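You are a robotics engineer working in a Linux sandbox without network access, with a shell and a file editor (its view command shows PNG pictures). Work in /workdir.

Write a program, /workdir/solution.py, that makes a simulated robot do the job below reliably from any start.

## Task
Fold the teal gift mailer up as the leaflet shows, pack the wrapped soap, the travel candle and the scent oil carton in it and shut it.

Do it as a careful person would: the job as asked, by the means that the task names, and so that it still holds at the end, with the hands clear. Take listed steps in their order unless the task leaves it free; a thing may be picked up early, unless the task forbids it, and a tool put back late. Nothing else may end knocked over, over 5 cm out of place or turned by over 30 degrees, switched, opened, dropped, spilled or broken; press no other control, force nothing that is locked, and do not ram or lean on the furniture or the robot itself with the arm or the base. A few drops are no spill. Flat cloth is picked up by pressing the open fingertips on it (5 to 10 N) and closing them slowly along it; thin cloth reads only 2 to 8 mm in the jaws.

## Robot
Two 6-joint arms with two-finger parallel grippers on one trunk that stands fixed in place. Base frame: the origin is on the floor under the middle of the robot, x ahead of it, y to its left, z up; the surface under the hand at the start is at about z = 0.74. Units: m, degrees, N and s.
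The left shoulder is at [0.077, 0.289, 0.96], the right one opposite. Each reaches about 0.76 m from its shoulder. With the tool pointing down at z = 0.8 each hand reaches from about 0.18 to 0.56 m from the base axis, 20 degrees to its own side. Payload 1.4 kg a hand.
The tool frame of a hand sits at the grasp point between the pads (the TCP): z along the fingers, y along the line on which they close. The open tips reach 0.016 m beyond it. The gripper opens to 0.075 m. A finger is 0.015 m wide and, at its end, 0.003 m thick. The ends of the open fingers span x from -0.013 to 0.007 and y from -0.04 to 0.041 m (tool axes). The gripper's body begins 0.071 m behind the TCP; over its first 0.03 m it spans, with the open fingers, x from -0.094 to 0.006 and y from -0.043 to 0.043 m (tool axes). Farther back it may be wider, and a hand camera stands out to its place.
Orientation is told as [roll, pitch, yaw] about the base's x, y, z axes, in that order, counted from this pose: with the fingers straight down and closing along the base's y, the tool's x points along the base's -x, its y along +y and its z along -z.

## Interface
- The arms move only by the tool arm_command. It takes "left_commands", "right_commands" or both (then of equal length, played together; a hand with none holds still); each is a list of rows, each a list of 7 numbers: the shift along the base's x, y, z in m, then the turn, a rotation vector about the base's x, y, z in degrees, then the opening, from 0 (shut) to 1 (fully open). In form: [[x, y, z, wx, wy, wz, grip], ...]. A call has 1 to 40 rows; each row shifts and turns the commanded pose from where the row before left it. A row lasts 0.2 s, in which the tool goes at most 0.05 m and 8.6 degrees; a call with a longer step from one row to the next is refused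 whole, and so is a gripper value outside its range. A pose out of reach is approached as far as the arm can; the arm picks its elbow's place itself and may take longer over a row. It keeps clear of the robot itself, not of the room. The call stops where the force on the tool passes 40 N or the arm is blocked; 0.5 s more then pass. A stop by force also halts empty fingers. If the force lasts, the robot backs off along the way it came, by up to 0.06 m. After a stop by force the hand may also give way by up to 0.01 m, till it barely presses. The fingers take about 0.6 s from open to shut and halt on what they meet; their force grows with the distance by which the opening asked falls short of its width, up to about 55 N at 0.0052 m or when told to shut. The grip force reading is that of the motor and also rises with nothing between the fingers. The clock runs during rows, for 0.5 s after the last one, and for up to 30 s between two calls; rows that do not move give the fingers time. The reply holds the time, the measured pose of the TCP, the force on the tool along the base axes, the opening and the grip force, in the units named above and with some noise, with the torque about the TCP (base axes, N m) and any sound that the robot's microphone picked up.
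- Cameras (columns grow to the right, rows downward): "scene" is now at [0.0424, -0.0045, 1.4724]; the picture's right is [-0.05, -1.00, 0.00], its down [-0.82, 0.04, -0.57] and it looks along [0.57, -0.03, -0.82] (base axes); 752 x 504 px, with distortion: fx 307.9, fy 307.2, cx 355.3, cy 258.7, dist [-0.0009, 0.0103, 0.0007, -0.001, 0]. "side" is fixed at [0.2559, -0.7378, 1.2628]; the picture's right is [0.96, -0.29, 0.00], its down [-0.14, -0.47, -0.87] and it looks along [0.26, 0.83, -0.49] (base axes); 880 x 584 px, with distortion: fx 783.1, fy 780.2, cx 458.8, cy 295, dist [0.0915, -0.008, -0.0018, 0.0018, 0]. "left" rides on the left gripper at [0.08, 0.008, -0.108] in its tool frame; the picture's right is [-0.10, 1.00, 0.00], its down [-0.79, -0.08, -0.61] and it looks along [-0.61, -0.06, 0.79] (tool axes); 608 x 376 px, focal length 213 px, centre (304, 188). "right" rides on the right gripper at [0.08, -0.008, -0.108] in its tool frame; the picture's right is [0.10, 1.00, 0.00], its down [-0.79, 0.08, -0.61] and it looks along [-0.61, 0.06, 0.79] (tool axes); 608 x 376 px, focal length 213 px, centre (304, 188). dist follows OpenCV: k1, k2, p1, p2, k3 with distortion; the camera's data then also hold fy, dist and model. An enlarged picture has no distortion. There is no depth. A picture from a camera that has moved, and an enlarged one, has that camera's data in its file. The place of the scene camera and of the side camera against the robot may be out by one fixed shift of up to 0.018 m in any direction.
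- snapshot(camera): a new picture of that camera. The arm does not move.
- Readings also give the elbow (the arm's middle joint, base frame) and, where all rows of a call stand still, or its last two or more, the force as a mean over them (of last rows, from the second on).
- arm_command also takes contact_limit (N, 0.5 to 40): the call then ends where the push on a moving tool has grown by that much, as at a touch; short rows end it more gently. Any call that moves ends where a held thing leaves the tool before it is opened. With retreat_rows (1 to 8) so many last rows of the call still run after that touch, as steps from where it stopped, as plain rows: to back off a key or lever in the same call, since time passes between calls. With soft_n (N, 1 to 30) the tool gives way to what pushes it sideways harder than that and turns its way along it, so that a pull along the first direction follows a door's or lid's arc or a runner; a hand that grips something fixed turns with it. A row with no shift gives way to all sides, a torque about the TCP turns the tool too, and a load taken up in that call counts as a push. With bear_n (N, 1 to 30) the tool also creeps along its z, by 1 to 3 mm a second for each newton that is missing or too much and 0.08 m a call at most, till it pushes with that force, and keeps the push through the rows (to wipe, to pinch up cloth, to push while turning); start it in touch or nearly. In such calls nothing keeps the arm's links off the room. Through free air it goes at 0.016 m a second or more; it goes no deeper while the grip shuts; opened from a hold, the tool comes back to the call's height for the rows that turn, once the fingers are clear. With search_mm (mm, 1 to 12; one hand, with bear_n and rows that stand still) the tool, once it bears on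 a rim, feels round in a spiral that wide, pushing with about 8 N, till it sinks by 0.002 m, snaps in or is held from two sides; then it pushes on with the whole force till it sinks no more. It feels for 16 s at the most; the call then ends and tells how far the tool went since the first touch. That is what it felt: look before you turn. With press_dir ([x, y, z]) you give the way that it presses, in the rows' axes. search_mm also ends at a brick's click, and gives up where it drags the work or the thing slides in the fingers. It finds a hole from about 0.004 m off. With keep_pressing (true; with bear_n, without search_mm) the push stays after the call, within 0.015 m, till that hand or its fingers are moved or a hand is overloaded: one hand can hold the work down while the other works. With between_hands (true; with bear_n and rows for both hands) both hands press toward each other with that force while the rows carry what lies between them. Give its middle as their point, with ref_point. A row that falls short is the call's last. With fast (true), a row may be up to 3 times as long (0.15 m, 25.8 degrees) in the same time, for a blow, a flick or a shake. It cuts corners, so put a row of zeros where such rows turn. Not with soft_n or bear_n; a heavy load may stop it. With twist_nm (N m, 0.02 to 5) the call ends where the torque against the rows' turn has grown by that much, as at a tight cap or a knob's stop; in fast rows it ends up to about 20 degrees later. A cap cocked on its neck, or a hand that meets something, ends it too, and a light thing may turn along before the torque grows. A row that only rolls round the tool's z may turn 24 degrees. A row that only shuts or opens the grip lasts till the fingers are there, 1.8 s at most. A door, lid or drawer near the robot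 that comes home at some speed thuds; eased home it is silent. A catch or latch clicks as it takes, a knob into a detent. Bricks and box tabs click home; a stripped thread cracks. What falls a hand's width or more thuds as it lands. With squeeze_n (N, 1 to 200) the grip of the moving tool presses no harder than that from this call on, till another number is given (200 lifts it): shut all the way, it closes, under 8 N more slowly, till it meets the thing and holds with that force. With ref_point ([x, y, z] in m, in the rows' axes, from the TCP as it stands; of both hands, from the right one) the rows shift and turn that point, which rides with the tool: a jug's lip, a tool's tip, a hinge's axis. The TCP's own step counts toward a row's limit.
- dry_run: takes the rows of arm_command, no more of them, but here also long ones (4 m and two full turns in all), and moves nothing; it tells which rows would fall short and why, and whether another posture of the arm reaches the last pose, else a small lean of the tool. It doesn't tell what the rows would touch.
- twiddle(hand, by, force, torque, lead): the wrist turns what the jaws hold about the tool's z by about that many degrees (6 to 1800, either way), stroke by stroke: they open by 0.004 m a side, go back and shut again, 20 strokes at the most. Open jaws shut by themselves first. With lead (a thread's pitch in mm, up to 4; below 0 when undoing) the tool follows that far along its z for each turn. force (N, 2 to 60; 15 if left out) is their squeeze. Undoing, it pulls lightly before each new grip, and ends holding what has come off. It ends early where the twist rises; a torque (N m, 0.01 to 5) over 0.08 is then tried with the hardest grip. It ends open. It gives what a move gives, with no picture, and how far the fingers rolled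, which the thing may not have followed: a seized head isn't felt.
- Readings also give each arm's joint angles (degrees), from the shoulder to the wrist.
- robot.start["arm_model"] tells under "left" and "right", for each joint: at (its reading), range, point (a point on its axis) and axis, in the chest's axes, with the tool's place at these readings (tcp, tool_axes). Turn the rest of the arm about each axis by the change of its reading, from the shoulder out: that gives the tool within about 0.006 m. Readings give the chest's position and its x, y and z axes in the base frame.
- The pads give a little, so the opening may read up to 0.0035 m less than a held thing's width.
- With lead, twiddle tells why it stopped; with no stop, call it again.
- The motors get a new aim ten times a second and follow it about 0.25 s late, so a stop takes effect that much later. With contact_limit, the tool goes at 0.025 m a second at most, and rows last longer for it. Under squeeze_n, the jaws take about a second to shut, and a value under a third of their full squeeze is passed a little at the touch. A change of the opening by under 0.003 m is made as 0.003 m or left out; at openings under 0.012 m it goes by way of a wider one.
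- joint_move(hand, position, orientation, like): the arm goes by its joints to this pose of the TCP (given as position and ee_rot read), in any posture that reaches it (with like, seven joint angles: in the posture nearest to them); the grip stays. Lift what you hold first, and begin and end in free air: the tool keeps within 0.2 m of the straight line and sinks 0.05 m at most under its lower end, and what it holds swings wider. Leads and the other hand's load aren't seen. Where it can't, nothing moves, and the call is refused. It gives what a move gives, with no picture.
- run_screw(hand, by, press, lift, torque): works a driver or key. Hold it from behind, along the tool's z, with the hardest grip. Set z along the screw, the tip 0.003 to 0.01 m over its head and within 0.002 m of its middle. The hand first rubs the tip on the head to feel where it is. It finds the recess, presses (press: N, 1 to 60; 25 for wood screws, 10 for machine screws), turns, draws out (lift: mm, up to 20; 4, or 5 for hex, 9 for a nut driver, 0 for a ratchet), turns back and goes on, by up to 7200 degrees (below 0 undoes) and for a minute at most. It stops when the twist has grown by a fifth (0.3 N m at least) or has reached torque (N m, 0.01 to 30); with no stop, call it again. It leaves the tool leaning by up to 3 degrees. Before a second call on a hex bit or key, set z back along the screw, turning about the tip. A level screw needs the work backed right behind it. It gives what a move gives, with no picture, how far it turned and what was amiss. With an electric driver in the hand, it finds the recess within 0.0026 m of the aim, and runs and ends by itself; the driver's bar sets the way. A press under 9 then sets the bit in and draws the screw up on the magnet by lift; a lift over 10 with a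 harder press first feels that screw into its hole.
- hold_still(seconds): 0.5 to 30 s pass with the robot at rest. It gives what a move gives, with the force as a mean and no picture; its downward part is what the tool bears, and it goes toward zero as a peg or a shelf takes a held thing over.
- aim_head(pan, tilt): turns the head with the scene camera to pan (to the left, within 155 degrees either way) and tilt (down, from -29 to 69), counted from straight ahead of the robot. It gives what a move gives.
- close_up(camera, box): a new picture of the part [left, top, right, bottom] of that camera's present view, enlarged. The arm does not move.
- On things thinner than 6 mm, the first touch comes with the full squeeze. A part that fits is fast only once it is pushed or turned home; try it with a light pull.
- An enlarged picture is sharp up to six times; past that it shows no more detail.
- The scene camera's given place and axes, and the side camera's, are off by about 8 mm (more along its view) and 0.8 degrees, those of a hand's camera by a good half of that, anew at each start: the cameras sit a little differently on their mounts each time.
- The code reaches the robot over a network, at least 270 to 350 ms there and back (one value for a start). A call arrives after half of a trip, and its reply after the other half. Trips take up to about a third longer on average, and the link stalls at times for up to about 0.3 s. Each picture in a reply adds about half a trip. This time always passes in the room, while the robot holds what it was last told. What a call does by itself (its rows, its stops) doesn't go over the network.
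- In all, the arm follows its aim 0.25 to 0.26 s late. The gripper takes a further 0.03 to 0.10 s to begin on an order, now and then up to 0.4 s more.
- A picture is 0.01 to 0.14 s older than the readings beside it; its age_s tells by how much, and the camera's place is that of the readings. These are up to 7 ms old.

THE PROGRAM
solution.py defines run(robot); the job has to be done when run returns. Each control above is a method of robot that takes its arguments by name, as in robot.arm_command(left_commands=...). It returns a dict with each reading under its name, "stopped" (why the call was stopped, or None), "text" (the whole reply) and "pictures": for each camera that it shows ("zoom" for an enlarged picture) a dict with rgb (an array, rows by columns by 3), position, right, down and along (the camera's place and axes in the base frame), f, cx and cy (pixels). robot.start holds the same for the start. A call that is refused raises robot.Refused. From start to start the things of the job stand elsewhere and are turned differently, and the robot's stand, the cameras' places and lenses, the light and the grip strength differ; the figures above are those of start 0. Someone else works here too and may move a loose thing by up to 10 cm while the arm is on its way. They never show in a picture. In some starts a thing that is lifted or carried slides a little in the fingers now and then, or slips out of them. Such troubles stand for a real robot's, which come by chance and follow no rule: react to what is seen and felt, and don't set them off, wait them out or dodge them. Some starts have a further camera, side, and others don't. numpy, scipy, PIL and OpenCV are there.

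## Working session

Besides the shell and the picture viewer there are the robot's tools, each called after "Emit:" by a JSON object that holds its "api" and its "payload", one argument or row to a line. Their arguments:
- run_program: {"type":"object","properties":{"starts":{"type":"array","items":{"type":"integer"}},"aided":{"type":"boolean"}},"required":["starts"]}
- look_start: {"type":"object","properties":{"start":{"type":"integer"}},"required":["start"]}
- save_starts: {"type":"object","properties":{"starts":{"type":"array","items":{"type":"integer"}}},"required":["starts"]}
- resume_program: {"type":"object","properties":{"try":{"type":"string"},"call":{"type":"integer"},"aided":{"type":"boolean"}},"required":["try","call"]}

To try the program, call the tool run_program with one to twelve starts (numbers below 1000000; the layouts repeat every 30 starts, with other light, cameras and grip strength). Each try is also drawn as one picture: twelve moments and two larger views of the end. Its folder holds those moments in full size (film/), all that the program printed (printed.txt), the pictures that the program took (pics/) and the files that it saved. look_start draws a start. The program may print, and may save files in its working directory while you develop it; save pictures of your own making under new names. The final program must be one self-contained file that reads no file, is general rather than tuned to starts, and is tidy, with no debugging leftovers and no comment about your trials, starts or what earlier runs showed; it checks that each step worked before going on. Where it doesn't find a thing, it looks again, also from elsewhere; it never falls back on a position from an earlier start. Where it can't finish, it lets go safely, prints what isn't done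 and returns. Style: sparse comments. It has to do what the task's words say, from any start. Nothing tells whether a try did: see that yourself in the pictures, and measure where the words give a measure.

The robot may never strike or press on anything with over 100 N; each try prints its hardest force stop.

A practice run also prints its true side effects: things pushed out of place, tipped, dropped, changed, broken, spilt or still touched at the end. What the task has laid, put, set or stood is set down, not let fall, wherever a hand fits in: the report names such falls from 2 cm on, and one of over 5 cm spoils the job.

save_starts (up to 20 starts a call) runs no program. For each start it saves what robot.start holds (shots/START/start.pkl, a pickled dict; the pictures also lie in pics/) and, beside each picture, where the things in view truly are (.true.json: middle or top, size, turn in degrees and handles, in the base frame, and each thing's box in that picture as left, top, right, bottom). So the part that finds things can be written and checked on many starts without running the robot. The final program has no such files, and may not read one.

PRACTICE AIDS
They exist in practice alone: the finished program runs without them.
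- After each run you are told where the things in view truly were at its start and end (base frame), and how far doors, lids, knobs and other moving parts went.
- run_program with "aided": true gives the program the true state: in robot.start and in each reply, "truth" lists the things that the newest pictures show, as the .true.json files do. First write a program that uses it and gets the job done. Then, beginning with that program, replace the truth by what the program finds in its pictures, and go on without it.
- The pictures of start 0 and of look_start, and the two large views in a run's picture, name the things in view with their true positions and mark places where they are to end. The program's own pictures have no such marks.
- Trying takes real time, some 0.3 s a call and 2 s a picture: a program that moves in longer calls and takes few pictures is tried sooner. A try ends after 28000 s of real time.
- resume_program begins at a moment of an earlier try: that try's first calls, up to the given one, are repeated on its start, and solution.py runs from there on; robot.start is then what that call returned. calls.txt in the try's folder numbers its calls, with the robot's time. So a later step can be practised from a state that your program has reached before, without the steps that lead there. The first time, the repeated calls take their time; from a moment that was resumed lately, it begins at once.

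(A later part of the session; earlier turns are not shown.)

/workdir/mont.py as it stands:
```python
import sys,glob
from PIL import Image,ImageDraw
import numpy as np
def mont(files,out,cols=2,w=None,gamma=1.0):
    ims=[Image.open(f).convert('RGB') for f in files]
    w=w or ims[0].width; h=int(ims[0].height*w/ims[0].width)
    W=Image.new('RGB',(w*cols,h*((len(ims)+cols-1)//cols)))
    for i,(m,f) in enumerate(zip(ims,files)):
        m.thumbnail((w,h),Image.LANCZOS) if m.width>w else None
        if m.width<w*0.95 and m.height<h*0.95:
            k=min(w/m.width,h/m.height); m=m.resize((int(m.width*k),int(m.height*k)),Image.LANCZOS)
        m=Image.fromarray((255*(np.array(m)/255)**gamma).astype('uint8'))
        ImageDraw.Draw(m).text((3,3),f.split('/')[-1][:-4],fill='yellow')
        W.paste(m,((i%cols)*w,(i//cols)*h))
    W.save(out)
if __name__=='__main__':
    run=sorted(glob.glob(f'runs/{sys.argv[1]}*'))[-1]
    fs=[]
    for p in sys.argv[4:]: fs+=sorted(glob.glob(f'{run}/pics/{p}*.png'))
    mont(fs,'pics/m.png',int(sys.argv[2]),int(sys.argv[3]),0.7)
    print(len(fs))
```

```bash
cd /workdir && sed -n '/== roll_side-1/,/== roll_side3/p' runs/082_start117/printed.txt | cut -c1-230 | head -90
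```

```text
== roll_side-1 call 167 t=416
   table 2.6
  under r:[  -3. -205.    3.] F[ 0.3  2.  -0.9] | front=83 back=86 Rfrea=88 Rbaea=86 |  
  rolled r:[ -3. -88.  54.] F[-0.2 -0.8 -3.6] | Rfrea=91 Rbaea=91 Rou=90 Rto=83 Rin=33 | [417. 169.   7.] 
  bent r:[ -3. -81.  47.] F[ 0.6 -0.6 -2.7] | Rfrea=89 Rbaea=89 Rou=89 Rto=90 Rin=32 | [417. 169.   7.] 
  down 1.0 32.3 r:[  1. -78.  31.] F[ 1.2  0.6 -4. ] | front=85 Rto=95 Rin=48 | [417. 169.   7.] 
  down 3.0 32.1 r:[ -1. -78.  20.] F[-0.4 -0.6 -2.5] | Rto=96 Rin=56 | [417. 169.   7.] 
  ! 184 arm_command stopped in row 6 (right hand): the held thing left the tool; the commanded pose is now the measured one []
  pinched 8.5 r:[  0. -89.  20.] F[-0.1 -0.1 -0.6] | front=83 Rto=71 Rin=109 | [418. 170.   7.] 
  tilt 0 8.5 r:[ -2. -86.  21.] F[  0.4  -0.2 -16.8] | front=82 lid=1 | [414. 171.   7.] 
  ! 191 arm_command None ['heard: click, click']
  tilt 9 11.4 r:[ -3. -85.  22.] F[ -0.1  -6.2 -13.8] | Rou=90 Rto=80 Rin=101 | [415. 171.   7.] 
  look 195 [430.1 191.9   7.9] 0.86/302 front=87 Rfrea=90 Rbaea=90 Rou=90 Rto=80 Rin=100 | off [13.1 16.9 -0.1] 
== slide1 call 195 t=477
   route [430.1 191.9   7.9] [436. 108.   2.] 5
  look 204 [436.4 113.8   2.1] 0.79/313  | off [13.4 15.8  0.1] 
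== fold_ears1 call 204 t=500
  ear 86 l:[15. 91. 15.] F[-1.5  1.5  1.5] | front=88 back=88 Lbaea=92 Rto=78 Rin=102 | [423.  97.   2.] 
  ear 164 l:[-37.  60.  18.] F[-1.8 -1.3 -0.3] | front=89 Lfrea=151 Lbaea=47 | [422.  96.   2.] 
  ear 164 l:[46. 56. 21.] F[ 0.4 -0.2  0.3] | Lfrea=82 Lbaea=172 | [422.  96.   2.] 
  look 225 [433.9 108.1   2.1] 0.89/316 lid=3 Lfrea=66 Lbaea=92 Lwi=12 Rwi=1 | off [13.9 16.1  0.1] Lto 4!=0
== fold_ears2 call 225 t=556
  ear 164 l:[-37.  60.  16.] F[-2.  -0.7  0.8] | Lfrea=152 Lbaea=92 Rto=79 Rin=101 | [419.  92.   2.] 
  look 238 [432.2 105.7   2.8] 0.89/318 Lfrea=87 | off [14.2 15.7 -0.2] Lto 5!=0 Lin 11!=14
== roll_side1 call 238 t=588
   table 1.4
  under l:[ -2. 199.   4.] F[-0.  -0.5 -0.4] | Lfrea=86 Rou=90 Rin=100 |  
  rolled l:[ -4. 107.  54.] F[-0.2 -2.2 -4.4] | Lfrea=90 Lou=90 Lto=5 Lin=21 | [416.  78.   4.] 
  bent l:[ -6. 107.  47.] F[ 2.  -2.9 -6.8] | Lto=6 Lin=22 | [416.  78.   4.] 
  down 1.0 31.3 l:[  2. 112.  36.] F[  4.2  -4.9 -12.5] | Lfrea=94 Lbaea=95 Lto=13 Lin=18 | [416.  78.   4.] 
  down 3.0 31.2 l:[  2. 112.  35.] F[  3.6  -4.7 -13.7] | Lfrea=97 Lbaea=98 | [416.  78.   4.] 
  down 5.0 31.2 l:[  3. 112.  34.] F[  3.3  -4.6 -14.9] | Lfrea=98 Lbaea=98 | [416.  78.   4.] 
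  down 7.0 31.3 l:[  3. 113.  33.] F[  2.4  -4.5 -15.3] | Lfrea=99 Lbaea=99 Lto=14 | [416.  78.   4.] 
  down 9.0 31.2 l:[  3. 113.  32.] F[  1.9  -4.3 -16.4] | Lfrea=101 Lbaea=101 Lin=18 | [416.  78.   4.] 
  down 11.0 31.2 l:[  3. 114.  30.] F[  1.4  -4.2 -17.2] | Lfrea=103 Lbaea=103 | [416.  78.   4.] 
  down 13.0 31.2 l:[  2. 116.  27.] F[  0.7  -4.2 -17.3] | Lfrea=104 Lbaea=104 Lto=16 Lin=16 | [416.  78.   4.] 
  pinched 0.0 l:[  1. 106.  20.] F[-0.7 -2.3 -0.8] | Lfrea=95 Lbaea=95 Lto=10 Lin=20 | [416.  77.   4.] 
   HALTED the side wall is not in the jaws
  look 272 [429.8  93.7   4.4] 0.89/315 lid=-0 Lou=49 Lto=11 Lwi=87 | off [13.8 15.7  0.4] Lto 11!=5 Lin 13!=17
== roll_side2 call 272 t=648
  rolled l:[ -4. 109.  70.] F[  4.6  -2.9 -15.5] | lid=-2 Lfrea=91 Lbaea=92 Lto=8 Lin=14 Lwi=88 | [413.  72.   5.] 
  bent l:[ -4. 112.  51.] F[ 2.7 -3.9 -9.2] | Lto=10 Lin=19 | [413.  72.   5.] 
  down 1.0 32.9 l:[  1. 117.  40.] F[  5.4  -5.7 -16.2] | Lfrea=99 Lbaea=100 Lto=19 Lin=14 | [414.  72.   5.] 
  down 3.0 33.0 l:[  1. 118.  39.] F[  4.9  -5.5 -17.2] | Lfrea=101 Lbaea=102 | [414.  72.   5.] 
  down 5.0 33.0 l:[  2. 119.  37.] F[  4.   -5.4 -17.3] | Lfrea=102 Lbaea=103 Lto=20 | [414.  72.   5.] 
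  down 7.0 32.9 l:[  2. 119.  36.] F[  3.7  -5.3 -18.5] | Lfrea=103 Lbaea=104 Lto=20 Lin=13 | [414.  72.   5.] 
  down 9.0 32.9 l:[  3. 120.  33.] F[  2.4  -5.2 -18.1] | Lfrea=106 Lbaea=107 Lto=24 Lin=10 | [414.  72.   5.] 
  down 11.0 32.9 l:[  3. 120.  32.] F[  1.9  -4.9 -18.9] | Lto=26 Lin=9 | [414.  72.   5.] 
  down 13.0 32.9 l:[  3. 121.  30.] F[  0.8  -4.7 -18.7] | Lto=28 Lin=6 | [414.  72.   5.] 
  pinched 0.0 l:[  1. 106.  20.] F[-0.5 -2.3 -1.1] | Lfrea=93 Lbaea=94 Lto=19 Lin=20 | [414.  72.   5.] 
   HALTED the side wall is not in the jaws
  look 305 [427.7  87.8   5.6] 0.90/318 Lto=18 Lwi=92 | off [13.7 15.8  0.6] Lto 18!=13
== roll_side3 call 305 t=706
```

```bash
cd /workdir && for r in runs/082_start* runs/07[89]_start* runs/080_start* runs/081_start*; do [ -f $r/printed.txt ] && echo "$r $(sed -n '1,/== packtrav/p' $r/printed.txt | grep -E '^==|wi=' | sed -E 's/^== ([a-z_0-9-]+).*/@\1/; s/^ *([a-z]+ [0-9]+|[a-z]+) .*(\b[LR]wi=-?[0-9]+( [LR]wi=-?[0-9]+)?).*/\1:\2/' | awk '/^@/{s=$0;next}{printf "%s/%s; ", s,$0}')"; done | cut -c1-330
```

```text
runs/082_start100 @slide2/look 51:Rwi=3; @raise_back1/raised:Lwi=17; @raise_back1/look 107:Rwi=-3; @fold_front1/peak:Lwi=10; @fold_back1/look 144:Lwi=7; @fold_ears-1/look 163:Lwi=10; @square_walls1/look 176:Rwi=-6; @roll_side-1/look 203:Rwi=-3; @fold_ears1/look 233:Rwi=0; @roll_side1/tilt 0:Lwi=3; @roll_side1/tilt 9:Lwi=5; @roll
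runs/082_start105 @raise_back1/raised:Lwi=18; @raise_back1/look 89:Rwi=-3; @fold_front1/peak:Lwi=11; @fold_front1/look 117:Rwi=-6; @fold_back1/look 135:Lwi=8; @fold_ears-1/look 154:Rwi=-2; @square_walls1/look 167:Rwi=-5; @fold_ears1/look 215:Rwi=1; @roll_side1/tilt 0:Lwi=7; @roll_side1/look 255:Lwi=6; 
runs/082_start107 @raise_back1/raised:Lwi=21; @raise_back1/look 89:Rwi=-5; @slide2/look 98:Lwi=7; @fold_front1/peak:Lwi=11; @fold_front1/look 117:Rwi=1; @fold_back1/look 135:Rwi=-3; @fold_ears-1/look 154:Rwi=2; @square_walls1/look 167:Rwi=-2; @fold_ears1/look 225:Rwi=1; @roll_side2/tilt 0:Lwi=7; @roll_side2/look 303:Lwi=6; 
runs/082_start108 @raise_back1/raised:Lwi=20; @fold_front1/peak:Lwi=11; @fold_front1/look 115:Lwi=4; @fold_ears-1/look 152:Lwi=12; @square_walls1/look 176:Lwi=8; @fold_ears1/look 225:Lwi=12; @roll_side1/look 271:Lwi=8; @roll_side2/bent:Lwi=7; @roll_side2/tilt 0:Lwi=16; @roll_side2/look 292:Lwi=16; 
runs/082_start110 @raise_back1/raised:Lwi=21; @raise_back1/look 89:Rwi=-4; @fold_front1/peak:Lwi=11; @fold_ears-1/look 145:Rwi=2; @roll_side1/rolled:Lwi=10; @roll_side2/rolled:Lwi=11; @roll_side2/tilt 0:Lwi=7; @roll_side2/look 279:Rwi=-1; 
runs/082_start116 @raise_back1/raised:Lwi=17; @raise_back1/look 98:Rwi=-4; @fold_front1/peak:Lwi=11; @fold_front1/look 117:Rwi=-1; @fold_ears-1/look 155:Lwi=8; @fold_ears1/look 229:Rwi=1; @roll_side1/tilt 0:Lwi=7; 
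runs/082_start117 @raise_back1/raised:Lwi=21; @raise_back1/look 89:Rwi=7; @slide2/look 98:Lwi=8; @fold_front1/peak:Lwi=12; @fold_back1/look 135:Rwi=-2; @fold_ears-1/look 154:Rwi=2; @square_walls1/look 167:Rwi=-2; @fold_ears1/look 225:Rwi=1; @roll_side1/look 272:Lwi=87; @roll_side2/rolled:Lwi=88; @roll_side2/look 305:Lwi=92; @rol
runs/082_start118 @raise_back1/raised:Lwi=16; @raise_back1/look 89:Lwi=3; @fold_front1/peak:Lwi=11; @fold_back1/look 126:Rwi=-3; @fold_ears-1/look 145:Rwi=1; @roll_side-1/look 185:Lwi=8; @fold_ears1/look 215:Lwi=11; @roll_side1/tilt 0:Lwi=7; @roll_side1/look 244:Lwi=7; 
runs/082_start119 @raise_back1/raised:Lwi=23; @raise_back1/look 98:Rwi=4; @fold_front1/peak:Lwi=12; @slide3/look 126:Rwi=10; @fold_back1/look 144:Rwi=-4; @fold_ears-1/look 163:Rwi=2; @square_walls1/look 176:Rwi=-3; @fold_ears1/look 235:Rwi=1; @roll_side1/tilt 0:Lwi=8; @roll_side1/look 275:Lwi=6; 
runs/082_start90 @raise_back1/raised:Lwi=17; @slide2/look 98:Rwi=-4; @fold_front1/peak:Lwi=11; @fold_back1/look 135:Lwi=7; @fold_ears-1/look 154:Rwi=1; @square_walls2/look 180:Rwi=-1; @roll_side-1/look 210:Lwi=7; @fold_ears1/look 231:Rwi=2; @roll_side1/tilt 0:Lwi=7; @roll_side1/look 273:Lwi=6; 
runs/082_start91 @raise_back1/raised:Lwi=19; @raise_back1/look 89:Rwi=-3; @fold_front1/peak:Lwi=11; @fold_back1/look 126:Lwi=8; @fold_ears-1/look 145:Rwi=1; @square_walls1/look 158:Rwi=-3; @fold_ears1/look 216:Rwi=1; @roll_side1/tilt 0:Lwi=7; 
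runs/082_start97 @raise_back1/raised:Lwi=22; @raise_back1/look 89:Rwi=-4; @fold_front1/peak:Lwi=11; @fold_ears-1/look 145:Rwi=1; @square_walls1/look 158:Rwi=-3; @fold_ears1/look 220:Rwi=1; @roll_side1/tilt 0:Lwi=4; @roll_side1/tilt 9:Lwi=6; @roll_side1/look 261:Lwi=7; 
runs/078_start6 /look 352:Lwi=10; @fold_tuck1/landed:Lwi=9; @fold_wing-1/peak:Rwi=172; @fold_wing-1/look 400:Rwi=94; @fold_wing1/landed:Rwi=95; @fold_wing1/peak:Lwi=153; @fold_wing1/look 426:Lwi=84; @fold_wing2/landed:Lwi=84; @fold_wing2/peak:Lwi=172; @fold_wing2/look 443:Lwi=96; @crease_lid1/landed:Lwi=97; @crease_lid1/look 468
runs/079_start6 /look 352:Lwi=10; @fold_tuck1/landed:Lwi=9; @fold_wing-1/look 396:Rwi=53; @fold_wing-2/landed:Rwi=53; @fold_wing-2/peak:Rwi=172; @fold_wing-2/look 417:Rwi=92; @fold_wing1/landed:Rwi=93; @fold_wing1/peak:Lwi=172; @fold_wing1/look 443:Lwi=93; @crease_lid1/landed:Lwi=93; @crease_lid1/look 469:Lwi=73; @end/END front=
runs/080_start6 /look 352:Lwi=10; @fold_tuck1/landed:Lwi=9; @fold_wing-1/gap 0:Rwi=12; @fold_wing-1/gap 0:Rwi=9; @fold_wing-1/gap 0:Rwi=7; @fold_wing-1/gap 0:Rwi=14; @fold_wing-1/gap 0:Rwi=18; @fold_wing-1/gap 0:Rwi=67; @fold_wing-1/gap 0:Rwi=63; @fold_wing-1/gap 0:Rwi=59; @fold_wing-1/gap 0:Rwi=67; @fold_wing-1/gap 0:Rwi=87; @f
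runs/081_start62 @raise_back1/raised:Lwi=20; @raise_back1/look 89:Rwi=4; @fold_front1/peak:Lwi=11; @fold_back1/look 126:Rwi=-2; @fold_ears-1/look 145:Rwi=2; @roll_side-1/look 188:Rwi=-2; @fold_ears1/look 218:Rwi=2; @roll_side1/tilt 0:Lwi=4; @roll_side1/tilt 9:Lwi=5; @roll_side1/look 258:Rwi=-1; 
runs/081_start64 @raise_back1/raised:Lwi=18; @raise_back1/look 89:Rwi=5; @fold_front1/peak:Lwi=11; @fold_front1/look 108:Rwi=2; @fold_back1/look 126:Rwi=-2; @fold_ears-1/look 145:Rwi=1; @roll_side-1/look 185:Lwi=8; @fold_ears1/look 215:Lwi=11; @roll_side1/tilt 0:Lwi=3; @roll_side1/tilt 9:Lwi=5; @roll_side1/look 255:Lwi=7; 
runs/081_start65 @raise_back1/raised:Lwi=22; @raise_back1/look 98:Rwi=7; @fold_front1/peak:Lwi=12; @fold_back1/look 135:Rwi=-5; @fold_ears-1/look 154:Rwi=-1; @roll_side-1/look 195:Lwi=8; @fold_ears1/look 225:Lwi=12; @roll_side2/rolled:Lwi=11; @roll_side2/tilt 0:Lwi=4; @roll_side2/tilt 9:Lwi=5; @roll_side2/look 290:Lwi=6; 
runs/081_start66 @raise_back1/raised:Lwi=18; @raise_back1/look 89:Rwi=8; @slide2/look 98:Rwi=5; @fold_front1/peak:Lwi=11; @fold_front1/look 117:Rwi=-1; @fold_back1/look 135:Lwi=6; @fold_ears-1/look 154:Rwi=2; @roll_side-1/look 215:Lwi=8; @square_walls2/look 246:Rwi=-1; @seat_side-1/look 304:Rwi=114; @seat_side-1/look 306:Rwi=1; 
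runs/081_start68 @raise_back1/raised:Lwi=18; @raise_back1/look 89:Rwi=-5; @slide2/look 98:Lwi=4; @fold_front1/peak:Lwi=11; @fold_ears-1/look 154:Rwi=0; @roll_side-1/look 210:Rwi=3; @roll_side1/tilt 0:Lwi=6; @roll_side1/tilt 9:Lwi=7; @roll_side1/look 259:Rwi=-3; 
runs/081_start72 @raise_back1/raised:Lwi=19; @raise_back1/look 98:Rwi=4; @fold_front1/peak:Lwi=11; @fold_back1/look 135:Rwi=-3; @fold_ears-1/look 154:Rwi=2; @roll_side-1/look 196:Lwi=8; @slide2/look 235:Lwi=11; @roll_side1/tilt 0:Lwi=7; @roll_side1/look 286:Lwi=6; 
runs/081_start73 @raise_back1/raised:Lwi=21; @raise_back1/look 98:Rwi=-3; @fold_front1/peak:Lwi=11; @fold_back1/look 135:Lwi=8; @fold_ears-1/look 154:Rwi=-0; @roll_side-1/look 197:Rwi=-5; @fold_ears1/look 218:Rwi=0; @roll_side1/tilt 0:Lwi=7; @roll_side1/look 259:Rwi=-3; 
runs/081_start74 @raise_back1/raised:Lwi=18; @raise_back1/look 89:Rwi=8; @fold_front1/peak:Lwi=11; @fold_front1/look 108:Rwi=-6; @fold_back1/look 126:Rwi=-2; @fold_ears-1/look 145:Rwi=2; @square_walls1/look 158:Rwi=-1; @roll_side-1/look 198:Rwi=1; @slide2/look 207:Lwi=6; @square_walls2/look 229:Rwi=-2; @fold_ears1/look 280:Rwi=1
runs/081_start76 @raise_back1/raised:Lwi=18; @raise_back1/look 113:Rwi=-6; @fold_front1/peak:Lwi=11; @fold_back1/look 151:Rwi=-2; @fold_ears-1/look 170:Rwi=1; @fold_front2/look 176:Lwi=12; @fold_front3/look 182:Rwi=-2; @fold_front4/look 188:Lwi=10; @slide4/look 197:Lwi=6; @end/END front=73 back=73 Lfrea=-18 Lbaea=-13 Lin=14 Lwi=
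runs/081_start83 @raise_back1/raised:Lwi=19; @raise_back1/look 98:Rwi=-8; @fold_front3/peak:Lwi=11; @fold_front3/look 135:Rwi=-6; @fold_back1/look 153:Rwi=-0; @fold_ears-1/look 172:Lwi=8; @fold_ears4/look 281:Rwi=2; @end/END front=88 back=89 Lfrea=-53 Lbaea=92 Lin=14 Lwi=11 Rfrea=90 Rbaea=90 Rou=90 Rto=81 Rin=98; 
runs/081_start84 @raise_back1/raised:Lwi=20; @raise_back1/look 120:Rwi=6; @fold_front1/peak:Lwi=11; @fold_back1/look 158:Rwi=-1; @fold_ears-1/look 177:Lwi=11; @square_walls1/look 201:Rwi=2; @slide1/look 264:Rwi=-2; @fold_ears1/look 285:Lwi=9; @fold_ears2/look 301:Rwi=1; @roll_side1/tilt 0:Lwi=6; 
runs/081_start85 @raise_back1/raised:Lwi=18; @raise_back1/look 89:Lwi=7; @fold_front1/peak:Lwi=11; @fold_front1/look 109:Rwi=-7; @fold_back1/look 127:Rwi=-1; @fold_ears-1/look 146:Lwi=11; @square_walls1/look 168:Rwi=2; @square_walls2/look 181:Rwi=-1; @fold_ears1/look 240:Rwi=2; @fold_ears2/look 253:Lwi=11; @roll_side1/tilt 0:Lwi
```

```bash
cd /workdir && for s in 107 108 110; do echo "--- $s"; sed -n '/== roll_side1/,/== roll_side2/p' runs/082_start$s/printed.txt | cut -c1-170 | grep -v '^  down [5-9]\|^  down 1[0-9]'; done; for s in 100 105 116 118 119 90 91 97; do sed -n '/== roll_side1/,/== pack/p' runs/082_start$s/printed.txt | grep -E '^  (rolled|bent)' | cut -c1-150; done
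```

```text
--- 107
== roll_side1 call 247 t=625
  ! 250 arm_command stopped in row 14 (right hand): the force on the tool passed its limit at 40 N (the readings are from after the stop); the commanded pose is now the m
   confirm 207.4
   table 1.6
  under l:[  1. 200.   4.] F[ 0.3 -0.9 -0.7] | Lfrea=87 Rou=90 Rto=81 Rin=98 |  
  rolled l:[-15. 102.  48.] F[ 0.5 -1.  -3.2] | Lfrea=90 Lou=90 Lto=4 Lin=21 | [420.  66.   4.] 
  bent l:[-13. 103.  40.] F[ 1.1 -1.8 -3. ] | Lto=6 | [420.  66.   4.] 
  down 1.0 31.9 l:[ -6. 107.  30.] F[  4.1  -4.  -10.9] | Lfrea=93 Lbaea=94 Lto=12 Lin=20 | [420.  66.   4.] 
  down 3.0 32.2 l:[ -5. 107.  30.] F[  3.6  -3.8 -12. ] | Lfrea=94 Lbaea=95 | [420.  66.   4.] 
  pinched 0.0 l:[ -3. 100.  20.] F[-0.1 -0.9 -0.9] | Lfrea=90 Lbaea=91 Lto=4 Lin=21 | [423.  64.   2.] 
   HALTED the side wall is not in the jaws
  look 278 [423.9  88.8   1.8] 0.89/318 Lou=49 Lto=7 | off [ 0.9 24.8 -0.2] Lto 7!=1
== roll_side2 call 278 t=687
--- 108
== roll_side1 call 247 t=599
   table 1.2
  under l:[ -0. 200.   4.] F[ 0.4 -1.  -0.8] | Lfrea=87 Rou=90 Rin=99 |  
  rolled l:[ 1. 90. 59.] F[ 0.6  0.1 -5.9] | Lfrea=90 Lou=90 Lto=89 Lin=27 | [417.  81.   4.] 
  bent l:[ 3. 78. 47.] F[-0.1  1.  -2.1] | Lbaea=89 Lou=88 Lto=98 Lin=31 | [417.  81.   4.] 
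  down 1.0 32.9 l:[ 7. 70. 27.] F[-0.1  1.2 -1.9] | Lin=51 | [417.  81.   4.] 
  down 2.4 31.9 l:[ 6. 70. 24.] F[-0.7  1.2 -1.9] |  | [417.  81.   4.] 
  pinched 16.1 l:[ 5. 78. 24.] F[-0.4  2.   0. ] | Lou=89 Lto=79 Lin=90 | [417.  81.   4.] 
   HALTED the side wall is not in the jaws
  look 271 [418.7  72.9   3.8] 0.87/311 Lfrea=85 Lbaea=6 Lou=49 Lto=59 Lin=47 Lwi=8 | off [ 1.7 -8.1 -0.2] Lbaea 6!=88
== roll_side2 call 271 t=649
--- 110
== roll_side1 call 220 t=563
   confirm 361.3
   table 0.3
  under l:[  2. 201.   3.] F[-0.3 -0.7 -0.1] | Lfrea=86 Rin=100 |  
  rolled l:[-1. 99. 68.] F[  3.8  -2.  -14.1] | Lfrea=91 Lou=90 Lto=6 Lin=20 Lwi=10 | [422.  93.   7.] 
  bent l:[ -3. 103.  46.] F[ 1.4 -2.9 -5.8] | Lto=7 Lin=21 | [422.  93.   7.] 
  down 1.0 32.1 l:[  2. 107.  36.] F[  4.9  -4.5 -14. ] | Lfrea=97 Lbaea=98 Lto=12 Lin=20 | [422.  93.   7.] 
  down 3.0 32.0 l:[  3. 108.  33.] F[  3.4  -4.6 -13.4] | Lfrea=101 Lbaea=102 | [422.  93.   7.] 
  pinched 0.0 l:[-2. 98. 18.] F[-1.1 -1.1  1. ] | Lfrea=90 Lbaea=92 Lto=10 Lin=26 | [426.  91.   5.] 
   HALTED the side wall is not in the jaws
  look 254 [436.6  86.9   4.6] 0.88/315 Lou=50 Lto=13 Lin=14 | off [10.6 -4.1 -0.4] Lto 13!=5 Lin 14!=19
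== roll_side2 call 254 t=628
  rolled l:[-1. 88. 59.] F[ 1.   0.3 -6.1] | Lfrea=90 Lou=90 Lto=86 Lin=32 | [405.  72.   1.] 
  bent l:[ 2. 78. 46.] F[ 0.2  1.3 -2.3] | Lbaea=89 Lou=88 Lto=97 Lin=33 | [405.  72.   1.] 
  rolled l:[-2. 90. 56.] F[ 0.1  0.1 -4.4] | Lfrea=90 Lou=90 Lto=90 Lin=30 | [405.  88.   7.] 
  bent l:[ 1. 80. 44.] F[-0.4  0.9 -1.2] | Lfrea=89 Lbaea=89 Lou=88 Lto=97 Lin=33 | [405.  88.   7.] 
  rolled l:[ 1. 85. 61.] F[ 1.4  0.6 -6.8] | Lfrea=90 Lou=90 Lto=74 Lin=34 | [417.  70.   3.] 
  bent l:[ 5. 76. 49.] F[ 0.8  0.9 -3.8] | Lbaea=89 Lou=88 Lto=95 Lin=32 | [417.  70.   3.] 
  rolled l:[-4. 88. 57.] F[ 1.   0.4 -5.6] | Lfrea=90 Lou=90 Lto=92 Lin=26 Rin=95 | [423.  82.   5.] 
  bent l:[ 1. 78. 48.] F[ 0.9  0.8 -3.8] | Lbaea=89 Lou=88 Lto=98 Lin=30 | [423.  82.   5.] 
  rolled l:[-1. 88. 57.] F[ 0.5  0.6 -4.9] | Lfrea=90 Lou=90 Lto=88 Lin=30 | [395.  92.   5.] 
  bent l:[ 1. 79. 47.] F[ 0.6  0.9 -3.5] | Lbaea=89 Lou=88 Lto=97 | [395.  92.   5.] 
  rolled l:[-0. 86. 57.] F[-0.2  0.7 -4.2] | Lfrea=90 Lou=90 Lto=84 Lin=30 | [413. 113.   3.] 
  bent l:[ 2. 77. 45.] F[-0.5  1.4 -1. ] | Lbaea=89 Lou=88 Lto=98 | [413. 113.   3.] 
  rolled l:[-2. 88. 56.] F[ 0.5  0.5 -4.7] | Lfrea=89 Lou=87 Lto=92 Lin=27 | [407.  79.   3.] 
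  bent l:[ 3. 78. 47.] F[ 0.7  1.  -3.1] | Lbaea=89 Lin=36 | [407.  79.   3.] 
  rolled l:[ 2. 84. 58.] F[ 0.   0.8 -4.3] | Lfrea=90 Lou=90 Lto=83 Lin=33 | [397.  82.   4.] 
  bent l:[ 3. 74. 46.] F[-0.   1.6 -1.7] | Lbaea=89 Lou=88 Lto=96 | [397.  82.   4.] 
```

```bash
cd /workdir && ls runs/082_start110/pics | grep -v json | tail -48 | head -18 | tr '\n' ' '; grep -n 'close_up\|snapshot' runs/082_start110/calls.txt | tail -40 | head -16 | cut -d: -f2 | tr '\n' ';'
```

```text
472_zoom.png 476_zoom.png 488_zoom.png 493_zoom.png 495_zoom.png 499_zoom.png 520_zoom.png 524_zoom.png 527_zoom.png 531_zoom.png 543_zoom.png 547_zoom.png 549_zoom.png 553_zoom.png 561_zoom.png 565_zoom.png 567_zoom.png 571_zoom.png 473 1080.3 s close_up;477 1088.3 s close_up;489 1103.7 s close_up;493 1115.9 s close_up;495 1121.4 s close_up;499 1129.7 s close_up;506 1138.8 s close_up;510 1150.9 s close_up;512 1156.5 s close_up;516 1165.8 s close_up;536 1199.3 s close_up;538 1204.0 s close_up;539 1204.7 s snapshot;542 1213.4 s close_up;546 1223.2 s close_up;561 1242.9 s close_up;
```

```bash
cd /workdir && ls runs/082_start110/pics | grep -v json | tail -54 | head -8 | tr '\n' ' '; python3 -c "
from mont import *
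d='runs/082_start110/pics/'
mont([d+'499_zoom.png',d+'520_zoom.png',d+'524_zoom.png',d+'543_zoom.png'],'pics/m.png',2,600,0.7)"
```

```text
435_zoom.png 440_zoom.png 442_zoom.png 446_zoom.png 466_zoom.png 470_zoom.png 472_zoom.png 476_zoom.png 
```

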